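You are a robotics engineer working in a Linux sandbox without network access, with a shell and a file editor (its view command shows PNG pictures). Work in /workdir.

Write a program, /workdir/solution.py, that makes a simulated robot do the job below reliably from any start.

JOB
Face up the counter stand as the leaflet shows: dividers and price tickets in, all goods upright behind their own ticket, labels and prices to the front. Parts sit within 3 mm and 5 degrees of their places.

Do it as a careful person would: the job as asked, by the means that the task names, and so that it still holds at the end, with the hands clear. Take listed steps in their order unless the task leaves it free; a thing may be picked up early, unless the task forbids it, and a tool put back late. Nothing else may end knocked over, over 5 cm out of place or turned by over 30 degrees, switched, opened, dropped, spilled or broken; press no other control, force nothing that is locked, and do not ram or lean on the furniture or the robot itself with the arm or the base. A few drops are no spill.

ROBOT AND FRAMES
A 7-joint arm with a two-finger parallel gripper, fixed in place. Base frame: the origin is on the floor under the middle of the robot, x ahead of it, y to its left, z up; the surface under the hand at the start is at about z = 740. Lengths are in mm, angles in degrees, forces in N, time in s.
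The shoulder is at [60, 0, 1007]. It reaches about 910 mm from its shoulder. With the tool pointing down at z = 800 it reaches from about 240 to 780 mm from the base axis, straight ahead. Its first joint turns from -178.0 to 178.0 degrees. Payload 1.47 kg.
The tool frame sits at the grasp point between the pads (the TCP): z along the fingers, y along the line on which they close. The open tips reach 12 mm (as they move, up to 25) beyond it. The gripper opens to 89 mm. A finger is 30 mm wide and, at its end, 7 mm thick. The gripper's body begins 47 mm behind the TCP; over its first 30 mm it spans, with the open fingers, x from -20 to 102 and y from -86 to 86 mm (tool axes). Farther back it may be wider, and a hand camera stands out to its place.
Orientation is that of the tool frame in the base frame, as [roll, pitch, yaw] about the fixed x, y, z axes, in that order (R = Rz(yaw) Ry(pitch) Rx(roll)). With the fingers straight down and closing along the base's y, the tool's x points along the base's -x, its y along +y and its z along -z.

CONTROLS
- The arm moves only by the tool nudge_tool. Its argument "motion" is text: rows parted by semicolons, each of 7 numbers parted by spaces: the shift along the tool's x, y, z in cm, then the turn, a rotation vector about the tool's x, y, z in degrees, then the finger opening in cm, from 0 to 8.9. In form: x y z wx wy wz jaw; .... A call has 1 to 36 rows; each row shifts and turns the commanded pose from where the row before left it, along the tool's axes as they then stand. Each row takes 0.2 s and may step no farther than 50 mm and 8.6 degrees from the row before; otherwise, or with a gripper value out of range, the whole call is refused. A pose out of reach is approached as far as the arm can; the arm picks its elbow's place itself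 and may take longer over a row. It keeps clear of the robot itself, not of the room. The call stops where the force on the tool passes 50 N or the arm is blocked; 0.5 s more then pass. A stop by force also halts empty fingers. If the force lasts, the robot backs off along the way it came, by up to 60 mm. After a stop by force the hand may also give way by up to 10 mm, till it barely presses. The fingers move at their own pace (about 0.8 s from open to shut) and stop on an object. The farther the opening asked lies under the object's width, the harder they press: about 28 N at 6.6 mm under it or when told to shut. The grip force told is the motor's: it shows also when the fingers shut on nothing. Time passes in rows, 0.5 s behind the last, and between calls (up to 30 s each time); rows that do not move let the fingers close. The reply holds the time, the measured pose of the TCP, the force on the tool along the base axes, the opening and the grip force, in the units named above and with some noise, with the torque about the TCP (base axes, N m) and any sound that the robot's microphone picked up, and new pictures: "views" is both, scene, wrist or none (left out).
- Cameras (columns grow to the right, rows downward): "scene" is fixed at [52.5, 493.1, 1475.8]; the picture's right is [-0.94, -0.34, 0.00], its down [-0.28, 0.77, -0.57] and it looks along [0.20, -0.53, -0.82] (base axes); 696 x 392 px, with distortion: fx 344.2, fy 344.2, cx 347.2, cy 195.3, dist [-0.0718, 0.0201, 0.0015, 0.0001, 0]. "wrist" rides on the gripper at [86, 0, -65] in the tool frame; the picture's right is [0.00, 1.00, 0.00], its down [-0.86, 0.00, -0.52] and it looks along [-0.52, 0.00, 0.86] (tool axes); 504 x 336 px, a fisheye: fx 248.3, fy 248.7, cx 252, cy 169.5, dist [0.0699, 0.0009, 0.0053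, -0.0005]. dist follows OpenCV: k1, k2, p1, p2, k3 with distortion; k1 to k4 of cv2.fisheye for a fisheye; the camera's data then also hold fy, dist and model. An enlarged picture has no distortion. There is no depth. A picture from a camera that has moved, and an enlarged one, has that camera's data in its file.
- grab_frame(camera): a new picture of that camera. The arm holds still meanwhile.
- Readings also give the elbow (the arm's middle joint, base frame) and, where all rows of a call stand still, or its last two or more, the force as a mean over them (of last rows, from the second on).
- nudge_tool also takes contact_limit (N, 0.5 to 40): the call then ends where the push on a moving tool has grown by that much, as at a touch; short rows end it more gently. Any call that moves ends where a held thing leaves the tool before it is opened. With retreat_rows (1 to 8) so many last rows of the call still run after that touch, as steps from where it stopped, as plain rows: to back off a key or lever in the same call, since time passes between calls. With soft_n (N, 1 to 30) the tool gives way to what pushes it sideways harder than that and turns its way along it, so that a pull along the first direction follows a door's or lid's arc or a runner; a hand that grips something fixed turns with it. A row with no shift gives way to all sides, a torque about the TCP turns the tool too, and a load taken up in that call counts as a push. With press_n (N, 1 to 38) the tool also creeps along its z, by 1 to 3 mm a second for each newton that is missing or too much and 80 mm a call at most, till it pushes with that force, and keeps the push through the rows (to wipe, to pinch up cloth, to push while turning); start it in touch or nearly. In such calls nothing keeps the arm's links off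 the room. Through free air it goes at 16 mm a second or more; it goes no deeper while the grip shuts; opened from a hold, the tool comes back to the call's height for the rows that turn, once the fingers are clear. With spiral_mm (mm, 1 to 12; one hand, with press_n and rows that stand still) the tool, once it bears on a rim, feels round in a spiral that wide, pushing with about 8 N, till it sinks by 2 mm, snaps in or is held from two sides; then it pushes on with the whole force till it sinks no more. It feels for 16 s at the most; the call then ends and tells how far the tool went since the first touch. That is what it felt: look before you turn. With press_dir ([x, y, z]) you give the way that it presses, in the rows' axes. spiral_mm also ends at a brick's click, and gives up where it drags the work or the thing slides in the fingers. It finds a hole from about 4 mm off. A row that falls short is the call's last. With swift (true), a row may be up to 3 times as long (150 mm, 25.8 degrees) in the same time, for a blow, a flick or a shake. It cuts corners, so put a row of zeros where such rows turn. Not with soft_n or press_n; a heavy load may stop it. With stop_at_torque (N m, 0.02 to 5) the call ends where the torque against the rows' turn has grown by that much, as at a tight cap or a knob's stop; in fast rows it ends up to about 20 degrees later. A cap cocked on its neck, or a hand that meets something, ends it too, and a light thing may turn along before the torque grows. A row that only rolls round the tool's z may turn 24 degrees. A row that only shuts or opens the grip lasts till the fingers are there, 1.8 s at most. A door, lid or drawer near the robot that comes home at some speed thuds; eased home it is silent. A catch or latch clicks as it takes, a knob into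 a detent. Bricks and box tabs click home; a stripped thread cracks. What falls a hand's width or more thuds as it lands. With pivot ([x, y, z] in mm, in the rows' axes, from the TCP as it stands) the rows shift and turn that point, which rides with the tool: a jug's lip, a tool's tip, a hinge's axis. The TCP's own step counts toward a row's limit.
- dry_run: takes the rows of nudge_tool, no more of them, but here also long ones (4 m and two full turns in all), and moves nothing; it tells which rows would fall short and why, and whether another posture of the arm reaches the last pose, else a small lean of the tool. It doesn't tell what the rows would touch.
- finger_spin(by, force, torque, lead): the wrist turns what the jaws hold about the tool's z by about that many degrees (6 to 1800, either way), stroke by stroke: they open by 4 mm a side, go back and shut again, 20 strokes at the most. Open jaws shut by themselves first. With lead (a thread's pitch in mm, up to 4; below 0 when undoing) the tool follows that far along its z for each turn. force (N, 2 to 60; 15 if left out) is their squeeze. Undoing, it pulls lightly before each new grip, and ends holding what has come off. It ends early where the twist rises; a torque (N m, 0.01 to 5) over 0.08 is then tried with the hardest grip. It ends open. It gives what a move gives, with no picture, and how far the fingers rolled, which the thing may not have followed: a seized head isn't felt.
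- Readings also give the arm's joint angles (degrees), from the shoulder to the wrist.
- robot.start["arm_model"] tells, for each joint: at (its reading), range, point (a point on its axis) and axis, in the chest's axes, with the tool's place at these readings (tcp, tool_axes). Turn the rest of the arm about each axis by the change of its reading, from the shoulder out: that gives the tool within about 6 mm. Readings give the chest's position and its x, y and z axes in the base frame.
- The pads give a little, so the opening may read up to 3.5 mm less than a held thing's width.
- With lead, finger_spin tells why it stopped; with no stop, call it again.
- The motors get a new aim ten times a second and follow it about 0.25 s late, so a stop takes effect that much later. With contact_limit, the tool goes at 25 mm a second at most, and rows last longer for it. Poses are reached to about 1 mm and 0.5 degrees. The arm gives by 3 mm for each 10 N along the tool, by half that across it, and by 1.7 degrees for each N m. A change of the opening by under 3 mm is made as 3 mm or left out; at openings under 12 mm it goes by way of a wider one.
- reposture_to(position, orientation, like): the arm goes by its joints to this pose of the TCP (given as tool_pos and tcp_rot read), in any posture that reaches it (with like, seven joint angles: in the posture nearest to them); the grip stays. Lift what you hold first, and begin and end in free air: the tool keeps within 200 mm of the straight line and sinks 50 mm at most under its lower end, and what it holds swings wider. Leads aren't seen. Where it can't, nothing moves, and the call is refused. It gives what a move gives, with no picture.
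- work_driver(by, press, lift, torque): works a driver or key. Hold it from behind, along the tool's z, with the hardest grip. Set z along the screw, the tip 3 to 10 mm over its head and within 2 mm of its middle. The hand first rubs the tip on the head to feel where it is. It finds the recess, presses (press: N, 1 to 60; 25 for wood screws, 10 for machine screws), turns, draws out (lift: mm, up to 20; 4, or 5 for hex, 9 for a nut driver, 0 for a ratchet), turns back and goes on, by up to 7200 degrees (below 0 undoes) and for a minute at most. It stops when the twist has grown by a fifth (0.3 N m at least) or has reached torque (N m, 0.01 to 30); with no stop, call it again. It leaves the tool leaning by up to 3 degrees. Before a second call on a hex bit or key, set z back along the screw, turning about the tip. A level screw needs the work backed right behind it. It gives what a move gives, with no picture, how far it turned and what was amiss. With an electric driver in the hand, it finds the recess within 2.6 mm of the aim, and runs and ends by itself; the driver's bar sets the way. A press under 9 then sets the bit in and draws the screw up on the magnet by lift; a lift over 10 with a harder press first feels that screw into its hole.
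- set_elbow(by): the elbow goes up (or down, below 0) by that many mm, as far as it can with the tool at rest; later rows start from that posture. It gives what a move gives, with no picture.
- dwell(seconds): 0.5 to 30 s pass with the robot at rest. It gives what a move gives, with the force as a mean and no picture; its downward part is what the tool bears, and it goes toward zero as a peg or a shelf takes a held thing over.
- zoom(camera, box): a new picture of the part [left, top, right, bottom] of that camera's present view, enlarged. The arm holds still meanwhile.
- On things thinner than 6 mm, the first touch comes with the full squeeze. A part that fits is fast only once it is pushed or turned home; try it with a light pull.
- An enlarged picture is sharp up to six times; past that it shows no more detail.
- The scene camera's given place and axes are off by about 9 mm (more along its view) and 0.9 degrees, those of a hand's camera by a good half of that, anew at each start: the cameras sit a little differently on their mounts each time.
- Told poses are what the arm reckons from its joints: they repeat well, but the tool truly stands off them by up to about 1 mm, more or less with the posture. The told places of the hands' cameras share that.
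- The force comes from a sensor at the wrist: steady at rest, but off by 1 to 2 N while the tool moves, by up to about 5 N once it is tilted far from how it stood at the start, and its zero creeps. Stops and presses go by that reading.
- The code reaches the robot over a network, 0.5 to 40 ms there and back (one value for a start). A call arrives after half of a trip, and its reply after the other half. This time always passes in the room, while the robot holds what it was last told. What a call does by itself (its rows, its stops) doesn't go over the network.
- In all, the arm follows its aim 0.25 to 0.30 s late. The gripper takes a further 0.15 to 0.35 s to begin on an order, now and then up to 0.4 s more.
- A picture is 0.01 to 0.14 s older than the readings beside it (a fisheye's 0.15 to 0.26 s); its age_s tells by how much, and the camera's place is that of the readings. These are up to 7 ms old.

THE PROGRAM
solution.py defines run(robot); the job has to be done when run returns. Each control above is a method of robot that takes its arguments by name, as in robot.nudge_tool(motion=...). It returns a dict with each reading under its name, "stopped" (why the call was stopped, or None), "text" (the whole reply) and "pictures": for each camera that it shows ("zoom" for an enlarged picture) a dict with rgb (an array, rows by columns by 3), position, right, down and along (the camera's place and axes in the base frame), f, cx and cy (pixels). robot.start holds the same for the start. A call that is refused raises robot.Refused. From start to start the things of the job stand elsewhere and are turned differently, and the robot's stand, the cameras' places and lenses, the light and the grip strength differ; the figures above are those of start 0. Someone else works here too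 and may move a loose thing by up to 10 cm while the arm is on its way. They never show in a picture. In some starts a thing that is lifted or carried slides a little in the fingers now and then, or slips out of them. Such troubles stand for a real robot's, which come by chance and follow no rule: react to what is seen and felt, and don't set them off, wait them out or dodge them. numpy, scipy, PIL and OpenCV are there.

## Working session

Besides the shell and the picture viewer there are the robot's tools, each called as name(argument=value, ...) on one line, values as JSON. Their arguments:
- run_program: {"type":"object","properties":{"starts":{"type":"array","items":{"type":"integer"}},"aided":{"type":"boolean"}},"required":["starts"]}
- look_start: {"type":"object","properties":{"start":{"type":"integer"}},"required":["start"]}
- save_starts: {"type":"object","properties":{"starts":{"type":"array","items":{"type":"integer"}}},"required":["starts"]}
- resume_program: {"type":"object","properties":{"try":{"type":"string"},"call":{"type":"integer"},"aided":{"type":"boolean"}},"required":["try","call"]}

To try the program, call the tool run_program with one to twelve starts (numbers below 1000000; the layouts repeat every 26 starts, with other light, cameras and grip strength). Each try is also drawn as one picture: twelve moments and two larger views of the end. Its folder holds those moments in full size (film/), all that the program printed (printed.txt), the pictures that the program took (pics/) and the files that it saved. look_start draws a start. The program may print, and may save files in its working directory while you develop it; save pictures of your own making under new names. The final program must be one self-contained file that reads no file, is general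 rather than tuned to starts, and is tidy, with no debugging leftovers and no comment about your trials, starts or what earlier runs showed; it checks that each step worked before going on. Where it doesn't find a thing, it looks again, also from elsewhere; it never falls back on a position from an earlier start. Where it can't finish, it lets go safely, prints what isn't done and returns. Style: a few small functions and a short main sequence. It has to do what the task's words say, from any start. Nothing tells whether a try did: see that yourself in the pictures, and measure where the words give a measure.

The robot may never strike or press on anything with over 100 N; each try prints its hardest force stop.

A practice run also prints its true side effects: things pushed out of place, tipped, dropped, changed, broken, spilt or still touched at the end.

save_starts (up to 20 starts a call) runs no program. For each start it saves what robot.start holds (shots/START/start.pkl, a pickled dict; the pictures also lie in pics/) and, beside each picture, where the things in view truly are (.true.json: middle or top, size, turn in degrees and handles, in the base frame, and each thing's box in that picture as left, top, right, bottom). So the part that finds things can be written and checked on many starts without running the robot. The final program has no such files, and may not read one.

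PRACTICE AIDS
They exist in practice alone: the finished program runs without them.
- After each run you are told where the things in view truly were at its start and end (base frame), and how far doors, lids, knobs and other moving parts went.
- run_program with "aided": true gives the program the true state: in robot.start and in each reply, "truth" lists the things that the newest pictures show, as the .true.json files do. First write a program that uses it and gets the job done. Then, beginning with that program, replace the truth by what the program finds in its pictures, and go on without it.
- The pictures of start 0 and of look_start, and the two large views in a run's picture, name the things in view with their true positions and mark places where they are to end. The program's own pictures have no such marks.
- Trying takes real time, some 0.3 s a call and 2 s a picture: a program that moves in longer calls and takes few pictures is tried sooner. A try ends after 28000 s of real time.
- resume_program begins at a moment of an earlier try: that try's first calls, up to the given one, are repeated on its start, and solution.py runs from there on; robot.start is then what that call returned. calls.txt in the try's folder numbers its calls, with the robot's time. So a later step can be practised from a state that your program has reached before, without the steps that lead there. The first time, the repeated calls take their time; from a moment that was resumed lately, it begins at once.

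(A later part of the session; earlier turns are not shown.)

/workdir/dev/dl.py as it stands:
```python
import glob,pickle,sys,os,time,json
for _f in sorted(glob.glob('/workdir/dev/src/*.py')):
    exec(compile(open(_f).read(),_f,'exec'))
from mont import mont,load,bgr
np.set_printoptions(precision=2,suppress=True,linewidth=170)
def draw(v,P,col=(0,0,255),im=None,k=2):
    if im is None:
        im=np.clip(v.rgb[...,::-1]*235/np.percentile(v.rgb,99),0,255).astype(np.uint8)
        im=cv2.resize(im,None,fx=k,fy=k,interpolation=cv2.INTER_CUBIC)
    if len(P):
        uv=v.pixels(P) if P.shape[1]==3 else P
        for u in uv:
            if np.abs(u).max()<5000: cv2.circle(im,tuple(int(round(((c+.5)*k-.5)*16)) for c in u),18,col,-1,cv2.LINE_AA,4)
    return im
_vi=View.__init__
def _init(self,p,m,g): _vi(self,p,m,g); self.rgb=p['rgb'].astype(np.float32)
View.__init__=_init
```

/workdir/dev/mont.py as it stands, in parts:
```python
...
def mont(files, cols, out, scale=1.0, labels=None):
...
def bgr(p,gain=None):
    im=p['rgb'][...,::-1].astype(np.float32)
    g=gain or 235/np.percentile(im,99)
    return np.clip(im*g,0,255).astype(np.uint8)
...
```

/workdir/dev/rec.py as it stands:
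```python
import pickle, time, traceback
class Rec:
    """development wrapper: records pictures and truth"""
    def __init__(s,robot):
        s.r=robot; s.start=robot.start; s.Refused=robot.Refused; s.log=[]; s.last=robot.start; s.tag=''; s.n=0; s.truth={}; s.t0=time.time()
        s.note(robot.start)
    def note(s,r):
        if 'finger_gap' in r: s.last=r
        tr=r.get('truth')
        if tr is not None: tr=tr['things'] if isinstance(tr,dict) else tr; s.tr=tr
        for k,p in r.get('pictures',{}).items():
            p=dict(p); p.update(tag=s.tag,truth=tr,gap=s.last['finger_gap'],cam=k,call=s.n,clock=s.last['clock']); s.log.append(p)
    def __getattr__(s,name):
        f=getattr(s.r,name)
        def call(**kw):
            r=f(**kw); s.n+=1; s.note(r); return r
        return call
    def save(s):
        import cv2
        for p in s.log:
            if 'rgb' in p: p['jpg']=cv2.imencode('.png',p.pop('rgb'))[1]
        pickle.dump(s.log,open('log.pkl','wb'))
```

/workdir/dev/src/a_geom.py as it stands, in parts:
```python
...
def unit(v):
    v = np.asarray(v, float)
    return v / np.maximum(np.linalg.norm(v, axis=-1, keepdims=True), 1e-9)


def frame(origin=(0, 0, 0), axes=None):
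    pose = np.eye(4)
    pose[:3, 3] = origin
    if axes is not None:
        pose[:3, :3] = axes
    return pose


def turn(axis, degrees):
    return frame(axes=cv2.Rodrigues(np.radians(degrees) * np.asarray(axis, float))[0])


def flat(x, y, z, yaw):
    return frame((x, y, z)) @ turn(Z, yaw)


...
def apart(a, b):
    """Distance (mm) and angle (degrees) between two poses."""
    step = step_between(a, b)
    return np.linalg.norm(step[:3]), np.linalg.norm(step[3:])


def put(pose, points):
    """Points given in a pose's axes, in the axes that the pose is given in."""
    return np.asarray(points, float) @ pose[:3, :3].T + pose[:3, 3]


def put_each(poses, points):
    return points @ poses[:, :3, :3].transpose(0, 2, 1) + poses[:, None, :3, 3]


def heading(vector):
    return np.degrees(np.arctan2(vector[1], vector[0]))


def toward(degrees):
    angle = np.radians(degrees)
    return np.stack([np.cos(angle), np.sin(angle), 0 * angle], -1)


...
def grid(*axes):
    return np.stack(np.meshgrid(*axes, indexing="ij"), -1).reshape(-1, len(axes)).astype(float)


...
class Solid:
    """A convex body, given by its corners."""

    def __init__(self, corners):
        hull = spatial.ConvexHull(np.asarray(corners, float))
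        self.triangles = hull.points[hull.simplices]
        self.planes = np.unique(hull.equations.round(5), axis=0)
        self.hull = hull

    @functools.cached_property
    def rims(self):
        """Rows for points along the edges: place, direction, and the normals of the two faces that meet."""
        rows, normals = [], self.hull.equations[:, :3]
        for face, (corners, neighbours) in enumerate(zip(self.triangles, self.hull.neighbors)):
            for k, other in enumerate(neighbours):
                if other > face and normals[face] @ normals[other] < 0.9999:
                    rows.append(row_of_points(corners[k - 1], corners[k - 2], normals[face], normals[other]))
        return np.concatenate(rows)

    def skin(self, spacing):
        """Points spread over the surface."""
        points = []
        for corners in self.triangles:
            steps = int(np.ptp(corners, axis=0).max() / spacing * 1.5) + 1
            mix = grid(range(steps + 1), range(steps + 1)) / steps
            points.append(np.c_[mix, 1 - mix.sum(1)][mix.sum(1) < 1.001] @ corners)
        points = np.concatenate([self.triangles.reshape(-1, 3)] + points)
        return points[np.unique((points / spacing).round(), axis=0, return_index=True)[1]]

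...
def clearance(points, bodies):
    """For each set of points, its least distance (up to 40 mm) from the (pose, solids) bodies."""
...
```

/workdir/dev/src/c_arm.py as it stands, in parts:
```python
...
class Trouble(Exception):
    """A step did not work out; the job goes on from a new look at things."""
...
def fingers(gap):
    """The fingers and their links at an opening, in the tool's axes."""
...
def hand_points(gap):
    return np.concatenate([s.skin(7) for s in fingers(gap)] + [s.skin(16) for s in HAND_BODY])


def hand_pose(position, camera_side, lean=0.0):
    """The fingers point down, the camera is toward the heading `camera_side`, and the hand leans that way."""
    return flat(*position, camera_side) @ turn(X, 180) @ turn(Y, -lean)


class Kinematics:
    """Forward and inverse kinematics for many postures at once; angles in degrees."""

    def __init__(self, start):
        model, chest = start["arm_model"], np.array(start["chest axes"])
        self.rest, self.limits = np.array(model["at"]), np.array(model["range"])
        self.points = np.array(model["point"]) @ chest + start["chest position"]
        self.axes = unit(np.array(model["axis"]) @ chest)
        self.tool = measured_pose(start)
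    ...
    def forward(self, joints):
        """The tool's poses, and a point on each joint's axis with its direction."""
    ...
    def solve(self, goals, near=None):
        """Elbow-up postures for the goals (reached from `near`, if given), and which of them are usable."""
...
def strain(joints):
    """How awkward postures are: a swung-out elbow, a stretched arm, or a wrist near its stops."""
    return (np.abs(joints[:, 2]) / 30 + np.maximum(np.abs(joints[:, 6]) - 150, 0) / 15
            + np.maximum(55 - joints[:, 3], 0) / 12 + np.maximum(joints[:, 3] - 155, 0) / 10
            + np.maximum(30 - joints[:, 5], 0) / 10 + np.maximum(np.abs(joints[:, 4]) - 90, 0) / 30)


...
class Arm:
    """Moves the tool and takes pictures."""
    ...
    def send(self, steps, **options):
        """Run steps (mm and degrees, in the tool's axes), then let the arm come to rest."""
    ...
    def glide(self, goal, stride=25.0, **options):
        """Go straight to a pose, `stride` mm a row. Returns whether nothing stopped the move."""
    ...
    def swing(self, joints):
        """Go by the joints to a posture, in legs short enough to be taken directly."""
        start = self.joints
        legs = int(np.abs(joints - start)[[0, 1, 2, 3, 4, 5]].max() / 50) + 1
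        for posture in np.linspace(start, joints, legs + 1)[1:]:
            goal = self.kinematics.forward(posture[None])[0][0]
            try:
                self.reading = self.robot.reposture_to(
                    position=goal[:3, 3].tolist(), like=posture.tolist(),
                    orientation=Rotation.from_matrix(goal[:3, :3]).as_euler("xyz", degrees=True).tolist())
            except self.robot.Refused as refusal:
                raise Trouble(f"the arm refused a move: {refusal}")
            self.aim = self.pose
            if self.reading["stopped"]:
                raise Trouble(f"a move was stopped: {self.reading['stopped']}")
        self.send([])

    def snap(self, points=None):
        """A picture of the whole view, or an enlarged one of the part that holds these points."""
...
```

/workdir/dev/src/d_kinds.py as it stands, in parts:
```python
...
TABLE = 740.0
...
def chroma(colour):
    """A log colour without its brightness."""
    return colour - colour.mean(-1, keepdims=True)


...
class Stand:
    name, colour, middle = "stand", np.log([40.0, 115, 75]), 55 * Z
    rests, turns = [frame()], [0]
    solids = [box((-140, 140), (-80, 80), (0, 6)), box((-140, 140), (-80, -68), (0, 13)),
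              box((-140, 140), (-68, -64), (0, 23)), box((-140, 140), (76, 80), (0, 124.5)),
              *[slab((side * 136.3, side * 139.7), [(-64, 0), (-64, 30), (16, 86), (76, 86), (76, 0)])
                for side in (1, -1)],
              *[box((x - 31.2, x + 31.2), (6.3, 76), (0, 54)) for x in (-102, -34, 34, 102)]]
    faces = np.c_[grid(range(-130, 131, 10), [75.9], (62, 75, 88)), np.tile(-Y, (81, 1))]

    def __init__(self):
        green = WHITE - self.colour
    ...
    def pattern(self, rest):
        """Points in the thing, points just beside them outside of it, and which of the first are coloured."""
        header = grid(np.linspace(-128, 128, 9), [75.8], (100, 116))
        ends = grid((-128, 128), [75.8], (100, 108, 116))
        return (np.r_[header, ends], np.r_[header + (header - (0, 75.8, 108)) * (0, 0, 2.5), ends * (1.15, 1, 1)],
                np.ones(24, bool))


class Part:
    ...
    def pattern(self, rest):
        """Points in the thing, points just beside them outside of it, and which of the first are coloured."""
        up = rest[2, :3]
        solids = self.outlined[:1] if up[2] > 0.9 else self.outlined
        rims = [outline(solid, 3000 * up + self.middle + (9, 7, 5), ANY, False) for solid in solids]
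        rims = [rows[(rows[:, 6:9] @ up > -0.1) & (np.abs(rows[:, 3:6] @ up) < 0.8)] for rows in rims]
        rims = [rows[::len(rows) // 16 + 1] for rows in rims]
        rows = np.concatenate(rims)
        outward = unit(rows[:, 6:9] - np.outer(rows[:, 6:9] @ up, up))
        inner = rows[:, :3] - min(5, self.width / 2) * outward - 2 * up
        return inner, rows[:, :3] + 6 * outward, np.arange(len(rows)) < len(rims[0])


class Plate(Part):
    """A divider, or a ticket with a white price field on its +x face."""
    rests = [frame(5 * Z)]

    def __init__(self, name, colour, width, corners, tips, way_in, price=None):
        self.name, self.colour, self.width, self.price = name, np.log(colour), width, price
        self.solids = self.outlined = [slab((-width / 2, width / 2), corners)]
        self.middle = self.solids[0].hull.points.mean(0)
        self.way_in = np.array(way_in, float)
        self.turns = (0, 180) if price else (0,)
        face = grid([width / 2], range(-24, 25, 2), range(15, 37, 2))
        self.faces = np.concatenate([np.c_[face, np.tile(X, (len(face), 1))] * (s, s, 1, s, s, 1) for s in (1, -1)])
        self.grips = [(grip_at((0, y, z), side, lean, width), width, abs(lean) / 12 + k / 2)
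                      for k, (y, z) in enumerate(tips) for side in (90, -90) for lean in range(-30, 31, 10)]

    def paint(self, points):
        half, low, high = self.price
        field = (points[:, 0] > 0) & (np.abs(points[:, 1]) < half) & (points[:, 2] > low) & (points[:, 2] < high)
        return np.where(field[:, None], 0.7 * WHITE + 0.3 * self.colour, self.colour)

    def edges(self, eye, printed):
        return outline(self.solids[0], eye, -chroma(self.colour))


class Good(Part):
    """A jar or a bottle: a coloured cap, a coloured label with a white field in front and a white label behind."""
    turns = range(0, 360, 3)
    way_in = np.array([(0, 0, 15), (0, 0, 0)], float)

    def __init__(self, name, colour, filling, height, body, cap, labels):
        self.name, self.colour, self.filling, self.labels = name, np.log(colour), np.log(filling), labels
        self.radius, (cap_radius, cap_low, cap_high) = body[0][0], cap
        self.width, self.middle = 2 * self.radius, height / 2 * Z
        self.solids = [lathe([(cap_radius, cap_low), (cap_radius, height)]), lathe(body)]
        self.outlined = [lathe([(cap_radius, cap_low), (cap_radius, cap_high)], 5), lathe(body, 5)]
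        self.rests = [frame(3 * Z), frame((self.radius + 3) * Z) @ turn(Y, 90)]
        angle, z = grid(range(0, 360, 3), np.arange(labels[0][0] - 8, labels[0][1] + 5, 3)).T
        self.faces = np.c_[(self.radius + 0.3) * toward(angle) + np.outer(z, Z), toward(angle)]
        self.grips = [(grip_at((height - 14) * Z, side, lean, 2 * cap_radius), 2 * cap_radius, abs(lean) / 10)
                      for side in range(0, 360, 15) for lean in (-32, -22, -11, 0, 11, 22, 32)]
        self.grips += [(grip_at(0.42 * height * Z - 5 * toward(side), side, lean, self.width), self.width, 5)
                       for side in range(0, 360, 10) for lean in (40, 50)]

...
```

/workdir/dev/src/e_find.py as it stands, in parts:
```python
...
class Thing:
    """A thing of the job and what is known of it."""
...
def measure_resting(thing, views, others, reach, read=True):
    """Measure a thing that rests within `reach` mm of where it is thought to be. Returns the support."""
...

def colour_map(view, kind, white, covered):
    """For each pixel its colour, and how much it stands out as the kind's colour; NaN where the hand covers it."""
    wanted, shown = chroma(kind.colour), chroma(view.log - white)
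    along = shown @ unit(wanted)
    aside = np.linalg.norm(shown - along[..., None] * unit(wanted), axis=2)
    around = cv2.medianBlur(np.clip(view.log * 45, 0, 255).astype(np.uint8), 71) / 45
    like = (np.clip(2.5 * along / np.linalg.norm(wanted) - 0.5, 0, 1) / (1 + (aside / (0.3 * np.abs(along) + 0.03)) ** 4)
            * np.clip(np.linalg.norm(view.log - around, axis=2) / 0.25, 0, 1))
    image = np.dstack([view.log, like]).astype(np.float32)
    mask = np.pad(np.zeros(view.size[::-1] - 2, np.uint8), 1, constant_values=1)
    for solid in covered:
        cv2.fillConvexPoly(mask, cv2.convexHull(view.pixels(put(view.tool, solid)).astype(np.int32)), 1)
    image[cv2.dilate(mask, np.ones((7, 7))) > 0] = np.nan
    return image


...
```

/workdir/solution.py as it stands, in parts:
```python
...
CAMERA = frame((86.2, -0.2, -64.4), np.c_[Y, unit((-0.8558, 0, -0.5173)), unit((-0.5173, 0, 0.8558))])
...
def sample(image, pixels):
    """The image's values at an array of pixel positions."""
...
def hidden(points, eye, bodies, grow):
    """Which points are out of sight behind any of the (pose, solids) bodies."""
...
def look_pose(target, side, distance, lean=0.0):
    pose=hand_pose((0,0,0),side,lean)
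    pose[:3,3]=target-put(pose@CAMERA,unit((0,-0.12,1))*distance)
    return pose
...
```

View /workdir/dev/a.png

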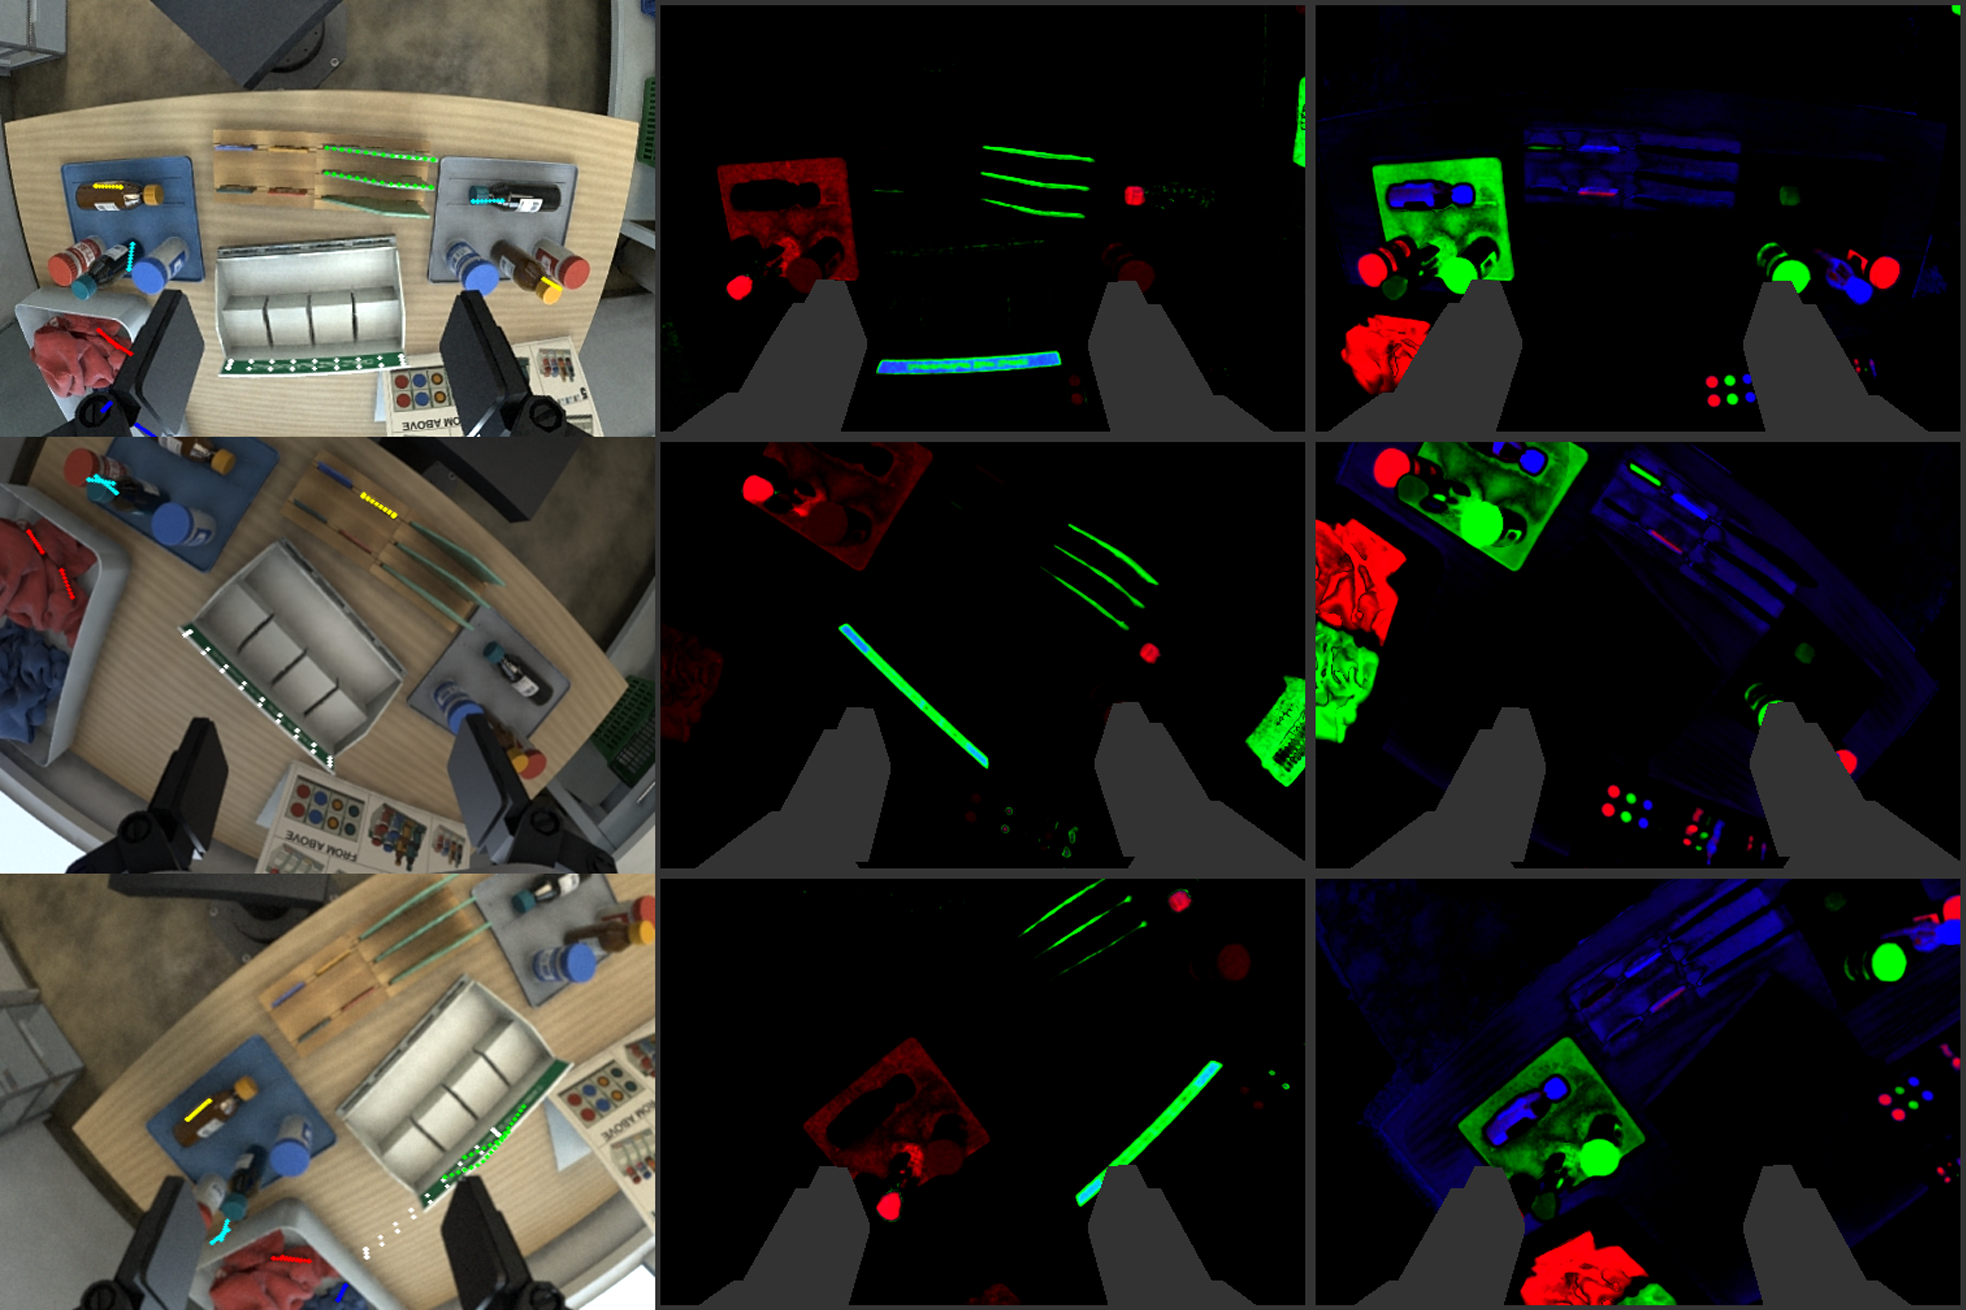

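```bash
cd /workdir/dev; python - <<'EOF'
s=open('src/e_find.py').read()
a=s.index('def colour_map')
s=s[:a]+'''def colour_map(view, kind, white, bodies):
    """For each pixel its colour and how much it stands out as the kind's; NaN on the bodies and the fingers."""
    wanted, shown = chroma(kind.colour), chroma(view.log - white)
    along = shown @ unit(wanted)
    aside = np.linalg.norm(shown - along[..., None] * unit(wanted), axis=2) / (0.3 * np.abs(along) + 0.03)
    around = cv2.medianBlur(np.clip(view.log * 45, 0, 255).astype(np.uint8), 2 * int(view.f[0] / 7) + 1) / 45
    like = (np.clip(2.5 * along / np.linalg.norm(wanted) - 0.5, 0, 1) / (1 + aside ** 4)
            * np.clip(np.linalg.norm(view.log - around, axis=2) / 0.25, 0, 1))
    mask = np.pad(np.zeros(view.size[::-1] - 2, np.uint8), 1, constant_values=1)
    for pose, solids in [(view.tool, fingers(view.gap))] + bodies:
        for solid in solids:
            pixels = view.pixels(put(pose, solid.skin(20)))
            if view.inside(pixels).any():
                cv2.fillConvexPoly(mask, cv2.convexHull(np.clip(pixels, -4000, 4000).astype(np.int32)), 1)
    return np.where(cv2.dilate(mask, None)[..., None], np.nan, np.dstack([view.log, like])).astype(np.float32)


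def known_mean(values, doubt):
    """The mean over the first and last axes of the values that are known, drawn toward zero where few are."""
    return np.nansum(values, (0, -1)) / (np.isfinite(values).sum((0, -1)) + doubt * values.shape[-1])


def likeness(maps, spots, inner, outer, coloured):
    """How well the pictures show a pattern, coloured within and different without, at each spot."""
    within, differs = np.full((2, len(maps), len(spots), len(inner)), np.nan)
    for k, (view, image) in enumerate(maps):
        near = view.inside(view.pixels(spots + inner.mean(0)), -40)
        inside, outside = (sample(image, view.pixels(spots[near, None] + points)) for points in (inner, outer))
        contrast = np.minimum(np.linalg.norm((inside - outside)[..., :3], axis=2) / 0.4, 1)
        within[k, near] = inside[..., 3]
        differs[k, near] = np.where(coloured, 1 - outside[..., 3] * (1 - 0.7 * contrast), contrast)
    return known_mean(within[..., coloured], 0.4) * known_mean(differs, 0.05) ** 2


def guesses(kind, rests, maps):
    """Poses at which the pictures show the kind's colour in the kind's shape, with a score, the best first."""
    area = grid(np.arange(-300, 900, 4), np.arange(-700, 950, 4), [TABLE])
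    scores, poses = [], []
    for rest in rests:
        inner, outer, coloured = kind.pattern(rest)
        inner, outer = put(rest, inner), put(rest, outer)
        key = inner[coloured].mean(0)
        shown = known_mean(np.array([sample(image, view.pixels(area + key[2] * Z))[:, 3:] for view, image in maps]), 0.4)
        order = np.argsort(-shown)[:4000]
        spots = area[order[shown[order] > 0.2]]
        for yaw in [0] if isinstance(kind, Good) and rest[2, 2] > 0.9 else range(0, 360, 8):
            turned = turn(Z, yaw) @ frame(-key * (1, 1, 0))
            scores.append(likeness(maps, spots, put(turned, inner), put(turned, outer), coloured))
            poses.append(np.tile(turned @ rest, (len(spots), 1, 1)))
            poses[-1][:, :3, 3] += spots
    scores, poses = np.concatenate(scores), np.concatenate(poses)
    marks = put_each(poses, kind.marks)
    while len(scores) and scores.max() > 0.08:
        best = scores.argmax()
        yield scores[best], poses[best]
        scores[np.linalg.norm(marks - marks[best], axis=2).max(1) < 20] = 0


def find(kind, rests, count, views, white, known):
    """Up to `count` things of a kind that the pictures show besides the known things."""
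    alike = [thing.body for thing in known if unit(chroma(thing.kind.colour)) @ unit(chroma(kind.colour)) > 0.93]
    maps = [(view, colour_map(view, kind, white, alike)) for view in views]
    found = []
    for score, pose in itertools.islice(guesses(kind, rests, maps), 5 + 3 * count):
        thing = Thing(kind, pose)
        support = measure_resting(thing, views, [other.body for other in known], 8, read=False)
        found.append((score * support ** 2, thing))
    things = []
    for merit, thing in sorted(found, key=lambda pair: -pair[0]):
        room = clearance(put(thing.pose, kind.marks)[None], [other.body for other in known + things])[0]
        if merit > FOUND and room > 5 and len(things) < count:
            things.append(thing)
    return things


FOUND = 0.1
'''
open('src/e_find.py','w').write(s)
s=open('src/d_kinds.py').read()
s=s.replace("    rests, turns = [frame()], [0]\n","    rests, turns, marks = [frame()], [0], grid((-60, 60), [40], [30])\n")
s=s.replace("rows[:, :3] + 6 * outward","rows[:, :3] + self.margin * outward")
s=s.replace("    rests = [frame(5 * Z)]\n","    rests, margin, marks = [frame(5 * Z)], 13, grid([0], (-20, 20), [28])\n")
s=s.replace("    turns = range(0, 360, 3)\n","    turns, margin = range(0, 360, 3), 6\n")
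s=s.replace("self.width, self.middle = 2 * self.radius, height / 2 * Z","self.width, self.middle, self.marks = 2 * self.radius, height / 2 * Z, np.outer((0.4, 0.9), height * Z)")
open('src/d_kinds.py','w').write(s)
s=open('src/a_geom.py').read()
s=s.replace("    def skin(self","    @functools.cache\n    def skin(self")
open('src/a_geom.py','w').write(s)
s=open('src/c_arm.py').read()
s=s.replace('''class Kinematics:''','''def look_pose(target, camera_side, lean, distance):
    """The tool's pose that has the camera look at a point, over the fingers, from a distance."""
    pose = hand_pose((0, 0, 0), camera_side, lean)
    return frame(target - put(pose @ CAMERA, unit((0, -0.12, 1)) * distance)) @ pose


class Kinematics:''')
open('src/c_arm.py','w').write(s)
EOF
cat > src/f_move.py <<'EOF'
# ---------------------------------------------------------------- moving among the things

CLUTTER = 150.0  # Things that are no part of the job are taken to be no higher than this above the counter.


def raised(pose, height):
    return frame(height * Z) @ pose


class Counter:
    """What is known of the things on the counter, and safe moves among them."""

    def __init__(self, robot):
        self.arm = Arm(robot)
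        self.things = []
        self.stand = None
        self.white = np.zeros(3)
        self.in_hand = None

    @property
    def held(self):
        return next((thing for thing in self.things if thing.held), None)

    def bodies(self, *apart_from):
        return [thing.body for thing in self.things if thing not in apart_from and not thing.held]

    def load(self):
        """Points on the hand and on what it holds, in the tool's axes."""
        carried = [put(self.in_hand, solid.skin(10)) for solid in self.held.kind.solids] if self.held else []
        return np.concatenate([hand_points(self.arm.gap)] + carried)

    def room(self, tools, points, floor):
        """For each pose of the tool, the least distance of its points from the things and from a floor."""
        points = put_each(np.asarray(tools), points)
        return np.minimum(clearance(points, self.bodies()), points[..., 2].min(1) - TABLE - floor)

    def hover(self, tool, least):
        """The pose at least so far above this one at which the hand and its load are well clear."""
        poses = [raised(tool, height) for height in np.arange(least, 260, 10)]
        room = self.room(poses, self.load(), 20)
        return poses[np.minimum(room, 15).argmax()]

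    def stations(self, joints):
        """Postures above this one, and drawn in toward the robot, that have everything over the clutter."""
        kinematics = self.arm.kinematics
        pose = kinematics.forward(joints[None])[0][0]
        rise = max(0, TABLE + CLUTTER + 25 - put(pose, self.load())[:, 2].min())
        inward = -toward(heading(pose[:3, 3] - kinematics.shoulder))
        shifts = [(rise + up) * Z + back * inward for back in (0, 50, 110) for up in (0, 50, 100)]
        postures, usable = kinematics.solve([frame(shift) @ pose for shift in shifts], joints)
        return sorted(zip(np.linalg.norm(shifts, axis=1)[usable], map(tuple, postures[usable])))

    def leg_room(self, start, end, floor):
        path = np.linspace(start, end, 3 + int(np.abs(np.subtract(end, start)) @ (4, 4, 2, 3, 2, 2, 1) / 10))
        return self.room(self.arm.kinematics.forward(path)[0], self.load()[::2], floor).min()

    def route(self, goal):
        """Postures that lead up, over everything and down to a posture."""
        start = self.arm.joints
        ends = [[(length, via) for length, via in self.stations(end)
                 if self.leg_room(end, via, 0) > min(6, self.leg_room(end, end, 0) - 2)] for end in (start, goal)]
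        pairs = sorted(itertools.product(*ends), key=lambda pair: pair[0][0] + pair[1][0])
        for needed in (14, 5):
            for (_, first), (_, second) in pairs:
                if self.leg_room(first, second, CLUTTER - 14) > needed:
                    return np.array([first, second, goal])
        raise Trouble("no clear way")

    def travel(self, goal):
        """Take the tool to a pose in free air."""
        arm = self.arm
        distance, angle = apart(arm.pose, goal)
        joints, usable = arm.kinematics.solve(goal, arm.joints)
        if (distance < 120 and angle < 25 and usable[0] and strain(joints)[0] < strain(arm.joints[None])[0] + 1
                and self.leg_room(arm.joints, joints[0], 0) > min(6, self.leg_room(arm.joints, arm.joints, 0) - 2)):
            if not arm.glide(goal):
                raise Trouble(f"a move was stopped: {arm.reading['stopped']}")
            return
        joints, usable = arm.kinematics.solve(goal)
        if not usable[0]:
            raise Trouble("a pose is out of reach")
        route = self.route(joints[0])
        for posture, following in itertools.pairwise(route):
            if min(np.abs(posture - arm.joints).max(), np.abs(posture - following).max()) > 0.5:
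                arm.swing(posture)
        arm.swing(route[-1])
        arm.send([])

    def go_and_look(self, target, side, distance, lean=0, subject=None):
        """Take the camera to where it sees a point from about this side, and the subject hidden the least."""
        options = grid(range(-180, 180, 15), (-35, -20, -8, 5, 18, 30), (0, 50))
        poses = np.array([look_pose(target, side + way, tilt, distance + more) for way, tilt, more in options])
        joints, usable = self.arm.kinematics.solve(poses)
        cost = np.abs(options - (0, lean, 0)) @ (1 / 20, 1 / 15, 1 / 30) + strain(joints)
        cost[~usable | (self.room(poses, self.load()[::3], CLUTTER - 10) < 25)] = np.inf
        if not np.isfinite(cost).any():
            raise Trouble("no place to look from")
        best = np.argsort(cost)[:min(25, np.isfinite(cost).sum())]
        if subject:
            points = put(subject.pose, subject.kind.faces[::9, :3])
            cost[best] += [6 * hidden(points, put(pose, CAMERA[:3, 3]), self.bodies(subject), 2).mean()
                           for pose in poses[best]]
        self.travel(poses[best[cost[best].argmin()]])
EOF
python - <<'EOF'
s=open('/workdir/dev/src/c_arm.py').read()
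s=s.replace('''                raise Trouble(f"a move was stopped: {self.reading['stopped']}")
        self.send([])
''','''                raise Trouble(f"a move was stopped: {self.reading['stopped']}")
''')
open('/workdir/dev/src/c_arm.py','w').write(s)
EOF
cat > x7.py <<'EOF'
def run(robot):
    robot=Rec(robot); c=Counter(robot); arm=c.arm; k=arm.kinematics
    for az in (-20,15,50,85):
        c.travel(hand_pose(k.shoulder*[1,1,0]+toward(az)*340+Z*1070,az,-40)); robot.tag='survey'; arm.snap()
    things=[]
    for p in robot.log:
        for t in p['truth'] or []:
            if not any(t['name']==u['name'] and np.linalg.norm(np.subtract(t['centre'],u['centre']))<10 for u in things): things.append(t)
    st=[t for t in things if 'stand' in t['name']][0]; S=flat(*st['centre'][:2],740,st['yaw'])
    for s,l in ((180,-20),(75,0),(25,12),(-25,-20),(-75,0)):
        c.go_and_look(put(S,(0,0,55)),st['yaw']-90+s,290,l)
        robot.tag='cal'; arm.snap(put(S,grid((-145,145),(-85,85),(0,125))))
    m=np.mean([t['centre'] for t in things if 'ticket' not in t['name']],0); m[2]=770
    for s in (-140,140,0):
        c.go_and_look(m,heading(m-k.shoulder)+s,340,5); robot.tag='close'; arm.snap(m+180*toward(np.arange(0,360,30)))
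    robot.save(); print(len(robot.log),arm.reading['clock'])
EOF
cd ..; cat dev/src/*.py dev/rec.py dev/x7.py > solution.py
```

```text
(no output)
```

run_program(starts=[14,2,4,21,7,20], aided=true)

```text
start 14: the program ran to its end; ended at 52 s after 39 calls; force stops 0; side effects: none; picture: runs/013_start14/film.png
truly, at the start (base frame, mm): counter stand middle [344.0, 452.0, 802.0], turned -40.0 degrees; lane divider middle [123.0, 367.0, 787.0], turned 40.0 degrees; lane divider middle [151.0, 390.0, 787.0], turned 40.0 degrees; lane divider middle [178.0, 413.0, 787.0], turned 40.0 degrees; soy sauce price ticket middle [296.0, 262.0, 764.0], turned -50.0 degrees; small soy sauce bottle middle [14.0, 580.0, 767.0], turned 45.0 degrees; small soy sauce bottle middle [527.0, 209.0, 819.0], turned 125.0 degrees; vinegar price ticket middle [203.0, 280.0, 764.0], turned -50.0 degrees; small vinegar bottle middle [81.0, 654.0, 819.0], turned -120.0 degrees; small vinegar bottle middle [453.0, 141.0, 767.0], turned -135.0 degrees; sugar price ticket middle [250.0, 223.0, 764.0], turned -50.0 degrees; small sugar jar middle [141.0, 595.0, 795.0], turned 15.0 degrees; small sugar jar middle [467.0, 268.0, 795.0], turned 175.0 degrees; salt price ticket middle [249.0, 318.0, 764.0], turned -50.0 degrees; small salt jar middle [22.0, 713.0, 795.0], turned 85.0 degrees; small salt jar middle [586.0, 149.0, 795.0], turned -100.0 degrees
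truly, at the end (base frame, mm): counter stand middle [344.0, 452.0, 802.0], turned -40.0 degrees; lane divider middle [123.0, 367.0, 787.0], turned 40.0 degrees; lane divider middle [151.0, 390.0, 787.0], turned 40.0 degrees; lane divider middle [178.0, 413.0, 787.0], turned 40.0 degrees; soy sauce price ticket middle [296.0, 262.0, 764.0], turned -50.0 degrees; small soy sauce bottle middle [14.0, 580.0, 767.0], turned 45.0 degrees; small soy sauce bottle middle [527.0, 209.0, 819.0], turned 125.0 degrees; vinegar price ticket middle [203.0, 280.0, 764.0], turned -50.0 degrees; small vinegar bottle middle [81.0, 654.0, 819.0], turned -120.0 degrees; small vinegar bottle middle [453.0, 141.0, 767.0], turned -135.0 degrees; sugar price ticket middle [250.0, 223.0, 764.0], turned -50.0 degrees; small sugar jar middle [141.0, 595.0, 795.0], turned 15.0 degrees; small sugar jar middle [467.0, 268.0, 795.0], turned 175.0 degrees; salt price ticket middle [249.0, 318.0, 764.0], turned -50.0 degrees; small salt jar middle [22.0, 713.0, 795.0], turned 85.0 degrees; small salt jar middle [586.0, 149.0, 795.0], turned -100.0 degrees
14 51.8

start 2: the program ran to its end; ended at 56 s after 39 calls; force stops 0; side effects: none; picture: runs/013_start2/film.png
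truly, at the start (base frame, mm): counter stand middle [512.0, 554.0, 802.0], turned 31.0 degrees; lane divider middle [268.0, 431.0, 787.0], turned 45.0 degrees; lane divider middle [293.0, 456.0, 787.0], turned 45.0 degrees; lane divider middle [319.0, 482.0, 787.0], turned 45.0 degrees; soy sauce price ticket middle [450.0, 342.0, 764.0], turned -45.0 degrees; small soy sauce bottle middle [156.0, 651.0, 767.0], turned 45.0 degrees; small soy sauce bottle middle [674.0, 274.0, 819.0], turned 123.0 degrees; vinegar price ticket middle [356.0, 351.0, 764.0], turned -45.0 degrees; small vinegar bottle middle [223.0, 725.0, 819.0], turned -120.0 degrees; small vinegar bottle middle [597.0, 210.0, 767.0], turned -137.0 degrees; sugar price ticket middle [408.0, 299.0, 764.0], turned -45.0 degrees; small sugar jar middle [282.0, 665.0, 795.0], turned 15.0 degrees; small sugar jar middle [617.0, 335.0, 795.0], turned 173.0 degrees; salt price ticket middle [398.0, 394.0, 764.0], turned -45.0 degrees; small salt jar middle [163.0, 784.0, 795.0], turned 85.0 degrees; small salt jar middle [731.0, 212.0, 795.0], turned -102.0 degrees
truly, at the end (base frame, mm): counter stand middle [512.0, 554.0, 802.0], turned 31.0 degrees; lane divider middle [268.0, 431.0, 787.0], turned 45.0 degrees; lane divider middle [293.0, 456.0, 787.0], turned 45.0 degrees; lane divider middle [319.0, 482.0, 787.0], turned 45.0 degrees; soy sauce price ticket middle [450.0, 342.0, 764.0], turned -45.0 degrees; small soy sauce bottle middle [156.0, 651.0, 767.0], turned 45.0 degrees; small soy sauce bottle middle [674.0, 274.0, 819.0], turned 123.0 degrees; vinegar price ticket middle [356.0, 351.0, 764.0], turned -45.0 degrees; small vinegar bottle middle [223.0, 725.0, 819.0], turned -120.0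 degrees; small vinegar bottle middle [597.0, 210.0, 767.0], turned -137.0 degrees; sugar price ticket middle [408.0, 299.0, 764.0], turned -45.0 degrees; small sugar jar middle [282.0, 665.0, 795.0], turned 15.0 degrees; small sugar jar middle [617.0, 335.0, 795.0], turned 173.0 degrees; salt price ticket middle [398.0, 394.0, 764.0], turned -45.0 degrees; small salt jar middle [163.0, 784.0, 795.0], turned 85.0 degrees; small salt jar middle [731.0, 212.0, 795.0], turned -102.0 degrees
14 55.7

start 4: the program ran to its end; ended at 51 s after 38 calls; force stops 0; side effects: none; picture: runs/013_start4/film.png
truly, at the start (base frame, mm): counter stand middle [531.0, 214.0, 802.0], turned -91.0 degrees; lane divider middle [288.0, 320.0, 787.0], turned 1.0 degrees; lane divider middle [324.0, 321.0, 787.0], turned 1.0 degrees; lane divider middle [360.0, 322.0, 787.0], turned 1.0 degrees; soy sauce price ticket middle [358.0, 130.0, 764.0], turned -89.0 degrees; small soy sauce bottle middle [370.0, 550.0, 767.0], turned 0.0 degrees; small soy sauce bottle middle [470.0, -75.0, 819.0], turned 80.0 degrees; vinegar price ticket middle [297.0, 202.0, 764.0], turned -89.0 degrees; small vinegar bottle middle [470.0, 555.0, 819.0], turned -165.0 degrees; small vinegar bottle middle [370.0, -70.0, 767.0], turned -180.0 degrees; sugar price ticket middle [299.0, 128.0, 764.0], turned -89.0 degrees; small sugar jar middle [470.0, 471.0, 795.0], turned -30.0 degrees; small sugar jar middle [470.0, 9.0, 795.0], turned 130.0 degrees; salt price ticket middle [357.0, 204.0, 764.0], turned -89.0 degrees; small salt jar middle [470.0, 639.0, 795.0], turned 40.0 degrees; small salt jar middle [469.0, -177.0, 795.0], turned -166.0 degrees
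truly, at the end (base frame, mm): counter stand middle [531.0, 214.0, 802.0], turned -91.0 degrees; lane divider middle [288.0, 320.0, 787.0], turned 1.0 degrees; lane divider middle [324.0, 321.0, 787.0], turned 1.0 degrees; lane divider middle [360.0, 322.0, 787.0], turned 1.0 degrees; soy sauce price ticket middle [358.0, 130.0, 764.0], turned -89.0 degrees; small soy sauce bottle middle [370.0, 550.0, 767.0], turned 0.0 degrees; small soy sauce bottle middle [470.0, -75.0, 819.0], turned 80.0 degrees; vinegar price ticket middle [297.0, 202.0, 764.0], turned -89.0 degrees; small vinegar bottle middle [470.0, 555.0, 819.0], turned -165.0 degrees; small vinegar bottle middle [370.0, -70.0, 767.0], turned -180.0 degrees; sugar price ticket middle [299.0, 128.0, 764.0], turned -89.0 degrees; small sugar jar middle [470.0, 471.0, 795.0], turned -30.0 degrees; small sugar jar middle [470.0, 9.0, 795.0], turned 130.0 degrees; salt price ticket middle [357.0, 204.0, 764.0], turned -89.0 degrees; small salt jar middle [470.0, 639.0, 795.0], turned 40.0 degrees; small salt jar middle [469.0, -177.0, 795.0], turned -166.0 degrees
14 51.2

start 21: the program ran to its end; ended at 52 s after 39 calls; force stops 0; side effects: none; picture: runs/013_start21/film.png
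truly, at the start (base frame, mm): counter stand middle [497.0, 541.0, 802.0], turned -44.0 degrees; lane divider middle [271.0, 435.0, 787.0], turned 48.0 degrees; lane divider middle [295.0, 461.0, 787.0], turned 48.0 degrees; lane divider middle [319.0, 488.0, 787.0], turned 48.0 degrees; soy sauce price ticket middle [457.0, 355.0, 764.0], turned -42.0 degrees; small soy sauce bottle middle [156.0, 651.0, 767.0], turned 45.0 degrees; small soy sauce bottle middle [668.0, 279.0, 819.0], turned 125.0 degrees; vinegar price ticket middle [362.0, 360.0, 764.0], turned -42.0 degrees; small vinegar bottle middle [223.0, 725.0, 819.0], turned -120.0 degrees; small vinegar bottle middle [594.0, 212.0, 767.0], turned -135.0 degrees; sugar price ticket middle [417.0, 310.0, 764.0], turned -42.0 degrees; small sugar jar middle [282.0, 665.0, 795.0], turned 15.0 degrees; small sugar jar middle [609.0, 339.0, 795.0], turned 175.0 degrees; salt price ticket middle [402.0, 405.0, 764.0], turned -42.0 degrees; small salt jar middle [163.0, 784.0, 795.0], turned 85.0 degrees; small salt jar middle [724.0, 239.0, 795.0], turned -52.0 degrees
truly, at the end (base frame, mm): counter stand middle [497.0, 541.0, 802.0], turned -44.0 degrees; lane divider middle [271.0, 435.0, 787.0], turned 48.0 degrees; lane divider middle [295.0, 461.0, 787.0], turned 48.0 degrees; lane divider middle [319.0, 488.0, 787.0], turned 48.0 degrees; soy sauce price ticket middle [457.0, 355.0, 764.0], turned -42.0 degrees; small soy sauce bottle middle [156.0, 651.0, 767.0], turned 45.0 degrees; small soy sauce bottle middle [668.0, 279.0, 819.0], turned 125.0 degrees; vinegar price ticket middle [362.0, 360.0, 764.0], turned -42.0 degrees; small vinegar bottle middle [223.0, 725.0, 819.0], turned -120.0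 degrees; small vinegar bottle middle [594.0, 212.0, 767.0], turned -135.0 degrees; sugar price ticket middle [417.0, 310.0, 764.0], turned -42.0 degrees; small sugar jar middle [282.0, 665.0, 795.0], turned 15.0 degrees; small sugar jar middle [609.0, 339.0, 795.0], turned 175.0 degrees; salt price ticket middle [402.0, 405.0, 764.0], turned -42.0 degrees; small salt jar middle [163.0, 784.0, 795.0], turned 85.0 degrees; small salt jar middle [724.0, 239.0, 795.0], turned -52.0 degrees
14 52.3

start 7: the program ran to its end; ended at 52 s after 39 calls; force stops 0; side effects: none; picture: runs/013_start7/film.png
truly, at the start (base frame, mm): counter stand middle [384.0, 428.0, 802.0], turned -32.0 degrees; lane divider middle [162.0, 325.0, 787.0], turned 45.0 degrees; lane divider middle [187.0, 350.0, 787.0], turned 45.0 degrees; lane divider middle [213.0, 375.0, 787.0], turned 45.0 degrees; soy sauce price ticket middle [344.0, 235.0, 764.0], turned -45.0 degrees; small soy sauce bottle middle [50.0, 544.0, 767.0], turned 45.0 degrees; small soy sauce bottle middle [562.0, 173.0, 819.0], turned 125.0 degrees; vinegar price ticket middle [250.0, 245.0, 764.0], turned -45.0 degrees; small vinegar bottle middle [117.0, 619.0, 819.0], turned -120.0 degrees; small vinegar bottle middle [488.0, 106.0, 767.0], turned -135.0 degrees; sugar price ticket middle [302.0, 193.0, 764.0], turned -45.0 degrees; small sugar jar middle [176.0, 559.0, 795.0], turned 15.0 degrees; small sugar jar middle [503.0, 233.0, 795.0], turned 175.0 degrees; salt price ticket middle [292.0, 288.0, 764.0], turned -45.0 degrees; small salt jar middle [57.0, 678.0, 795.0], turned 85.0 degrees; small salt jar middle [636.0, 103.0, 795.0], turned 37.0 degrees
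truly, at the end (base frame, mm): counter stand middle [384.0, 428.0, 802.0], turned -32.0 degrees; lane divider middle [162.0, 325.0, 787.0], turned 45.0 degrees; lane divider middle [187.0, 350.0, 787.0], turned 45.0 degrees; lane divider middle [213.0, 375.0, 787.0], turned 45.0 degrees; soy sauce price ticket middle [344.0, 235.0, 764.0], turned -45.0 degrees; small soy sauce bottle middle [50.0, 544.0, 767.0], turned 45.0 degrees; small soy sauce bottle middle [562.0, 173.0, 819.0], turned 125.0 degrees; vinegar price ticket middle [250.0, 245.0, 764.0], turned -45.0 degrees; small vinegar bottle middle [117.0, 619.0, 819.0], turned -120.0 degrees; small vinegar bottle middle [488.0, 106.0, 767.0], turned -135.0 degrees; sugar price ticket middle [302.0, 193.0, 764.0], turned -45.0 degrees; small sugar jar middle [176.0, 559.0, 795.0], turned 15.0 degrees; small sugar jar middle [503.0, 233.0, 795.0], turned 175.0 degrees; salt price ticket middle [292.0, 288.0, 764.0], turned -45.0 degrees; small salt jar middle [57.0, 678.0, 795.0], turned 85.0 degrees; small salt jar middle [636.0, 103.0, 795.0], turned 37.0 degrees
14 52.2

start 20: the program ran to its end; ended at 50 s after 38 calls; force stops 0; side effects: none; picture: runs/013_start20/film.png
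truly, at the start (base frame, mm): counter stand middle [523.0, 40.0, 802.0], turned -103.0 degrees; lane divider middle [297.0, 129.0, 787.0], turned 1.0 degrees; lane divider middle [333.0, 129.0, 787.0], turned 1.0 degrees; lane divider middle [369.0, 130.0, 787.0], turned 1.0 degrees; soy sauce price ticket middle [365.0, -62.0, 764.0], turned -89.0 degrees; small soy sauce bottle middle [370.0, 350.0, 767.0], turned 0.0 degrees; small soy sauce bottle middle [470.0, -275.0, 819.0], turned 80.0 degrees; vinegar price ticket middle [304.0, 11.0, 764.0], turned -89.0 degrees; small vinegar bottle middle [470.0, 355.0, 819.0], turned -165.0 degrees; small vinegar bottle middle [370.0, -270.0, 767.0], turned 180.0 degrees; sugar price ticket middle [305.0, -63.0, 764.0], turned -89.0 degrees; small sugar jar middle [470.0, 271.0, 795.0], turned -30.0 degrees; small sugar jar middle [470.0, -191.0, 795.0], turned 130.0 degrees; salt price ticket middle [364.0, 12.0, 764.0], turned -89.0 degrees; small salt jar middle [470.0, 439.0, 795.0], turned 40.0 degrees; small salt jar middle [470.0, -359.0, 795.0], turned -145.0 degrees
truly, at the end (base frame, mm): counter stand middle [523.0, 40.0, 802.0], turned -103.0 degrees; lane divider middle [297.0, 129.0, 787.0], turned 1.0 degrees; lane divider middle [333.0, 129.0, 787.0], turned 1.0 degrees; lane divider middle [369.0, 130.0, 787.0], turned 1.0 degrees; soy sauce price ticket middle [365.0, -62.0, 764.0], turned -89.0 degrees; small soy sauce bottle middle [370.0, 350.0, 767.0], turned 0.0 degrees; small soy sauce bottle middle [470.0, -275.0, 819.0], turned 80.0 degrees; vinegar price ticket middle [304.0, 11.0, 764.0], turned -89.0 degrees; small vinegar bottle middle [470.0, 355.0, 819.0], turned -165.0 degrees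; small vinegar bottle middle [370.0, -270.0, 767.0], turned 180.0 degrees; sugar price ticket middle [305.0, -63.0, 764.0], turned -89.0 degrees; small sugar jar middle [470.0, 271.0, 795.0], turned -30.0 degrees; small sugar jar middle [470.0, -191.0, 795.0], turned 130.0 degrees; salt price ticket middle [364.0, 12.0, 764.0], turned -89.0 degrees; small salt jar middle [470.0, 439.0, 795.0], turned 40.0 degrees; small salt jar middle [470.0, -359.0, 795.0], turned -145.0 degrees
14 50.2
```

```bash
cd /workdir/dev; ls src; python -c "
from dl import *
out=[]
for s in (14,2,20):
    L=load(13,s)[2:]; out+=[cv2.resize(bgr(p),None,fx=.66,fy=.66,interpolation=cv2.INTER_AREA) for p in L]
mont(out,6,'a.png')
"
```

```text
a_geom.py
b_view.py
c_arm.py
d_kinds.py
e_find.py
f_move.py
```

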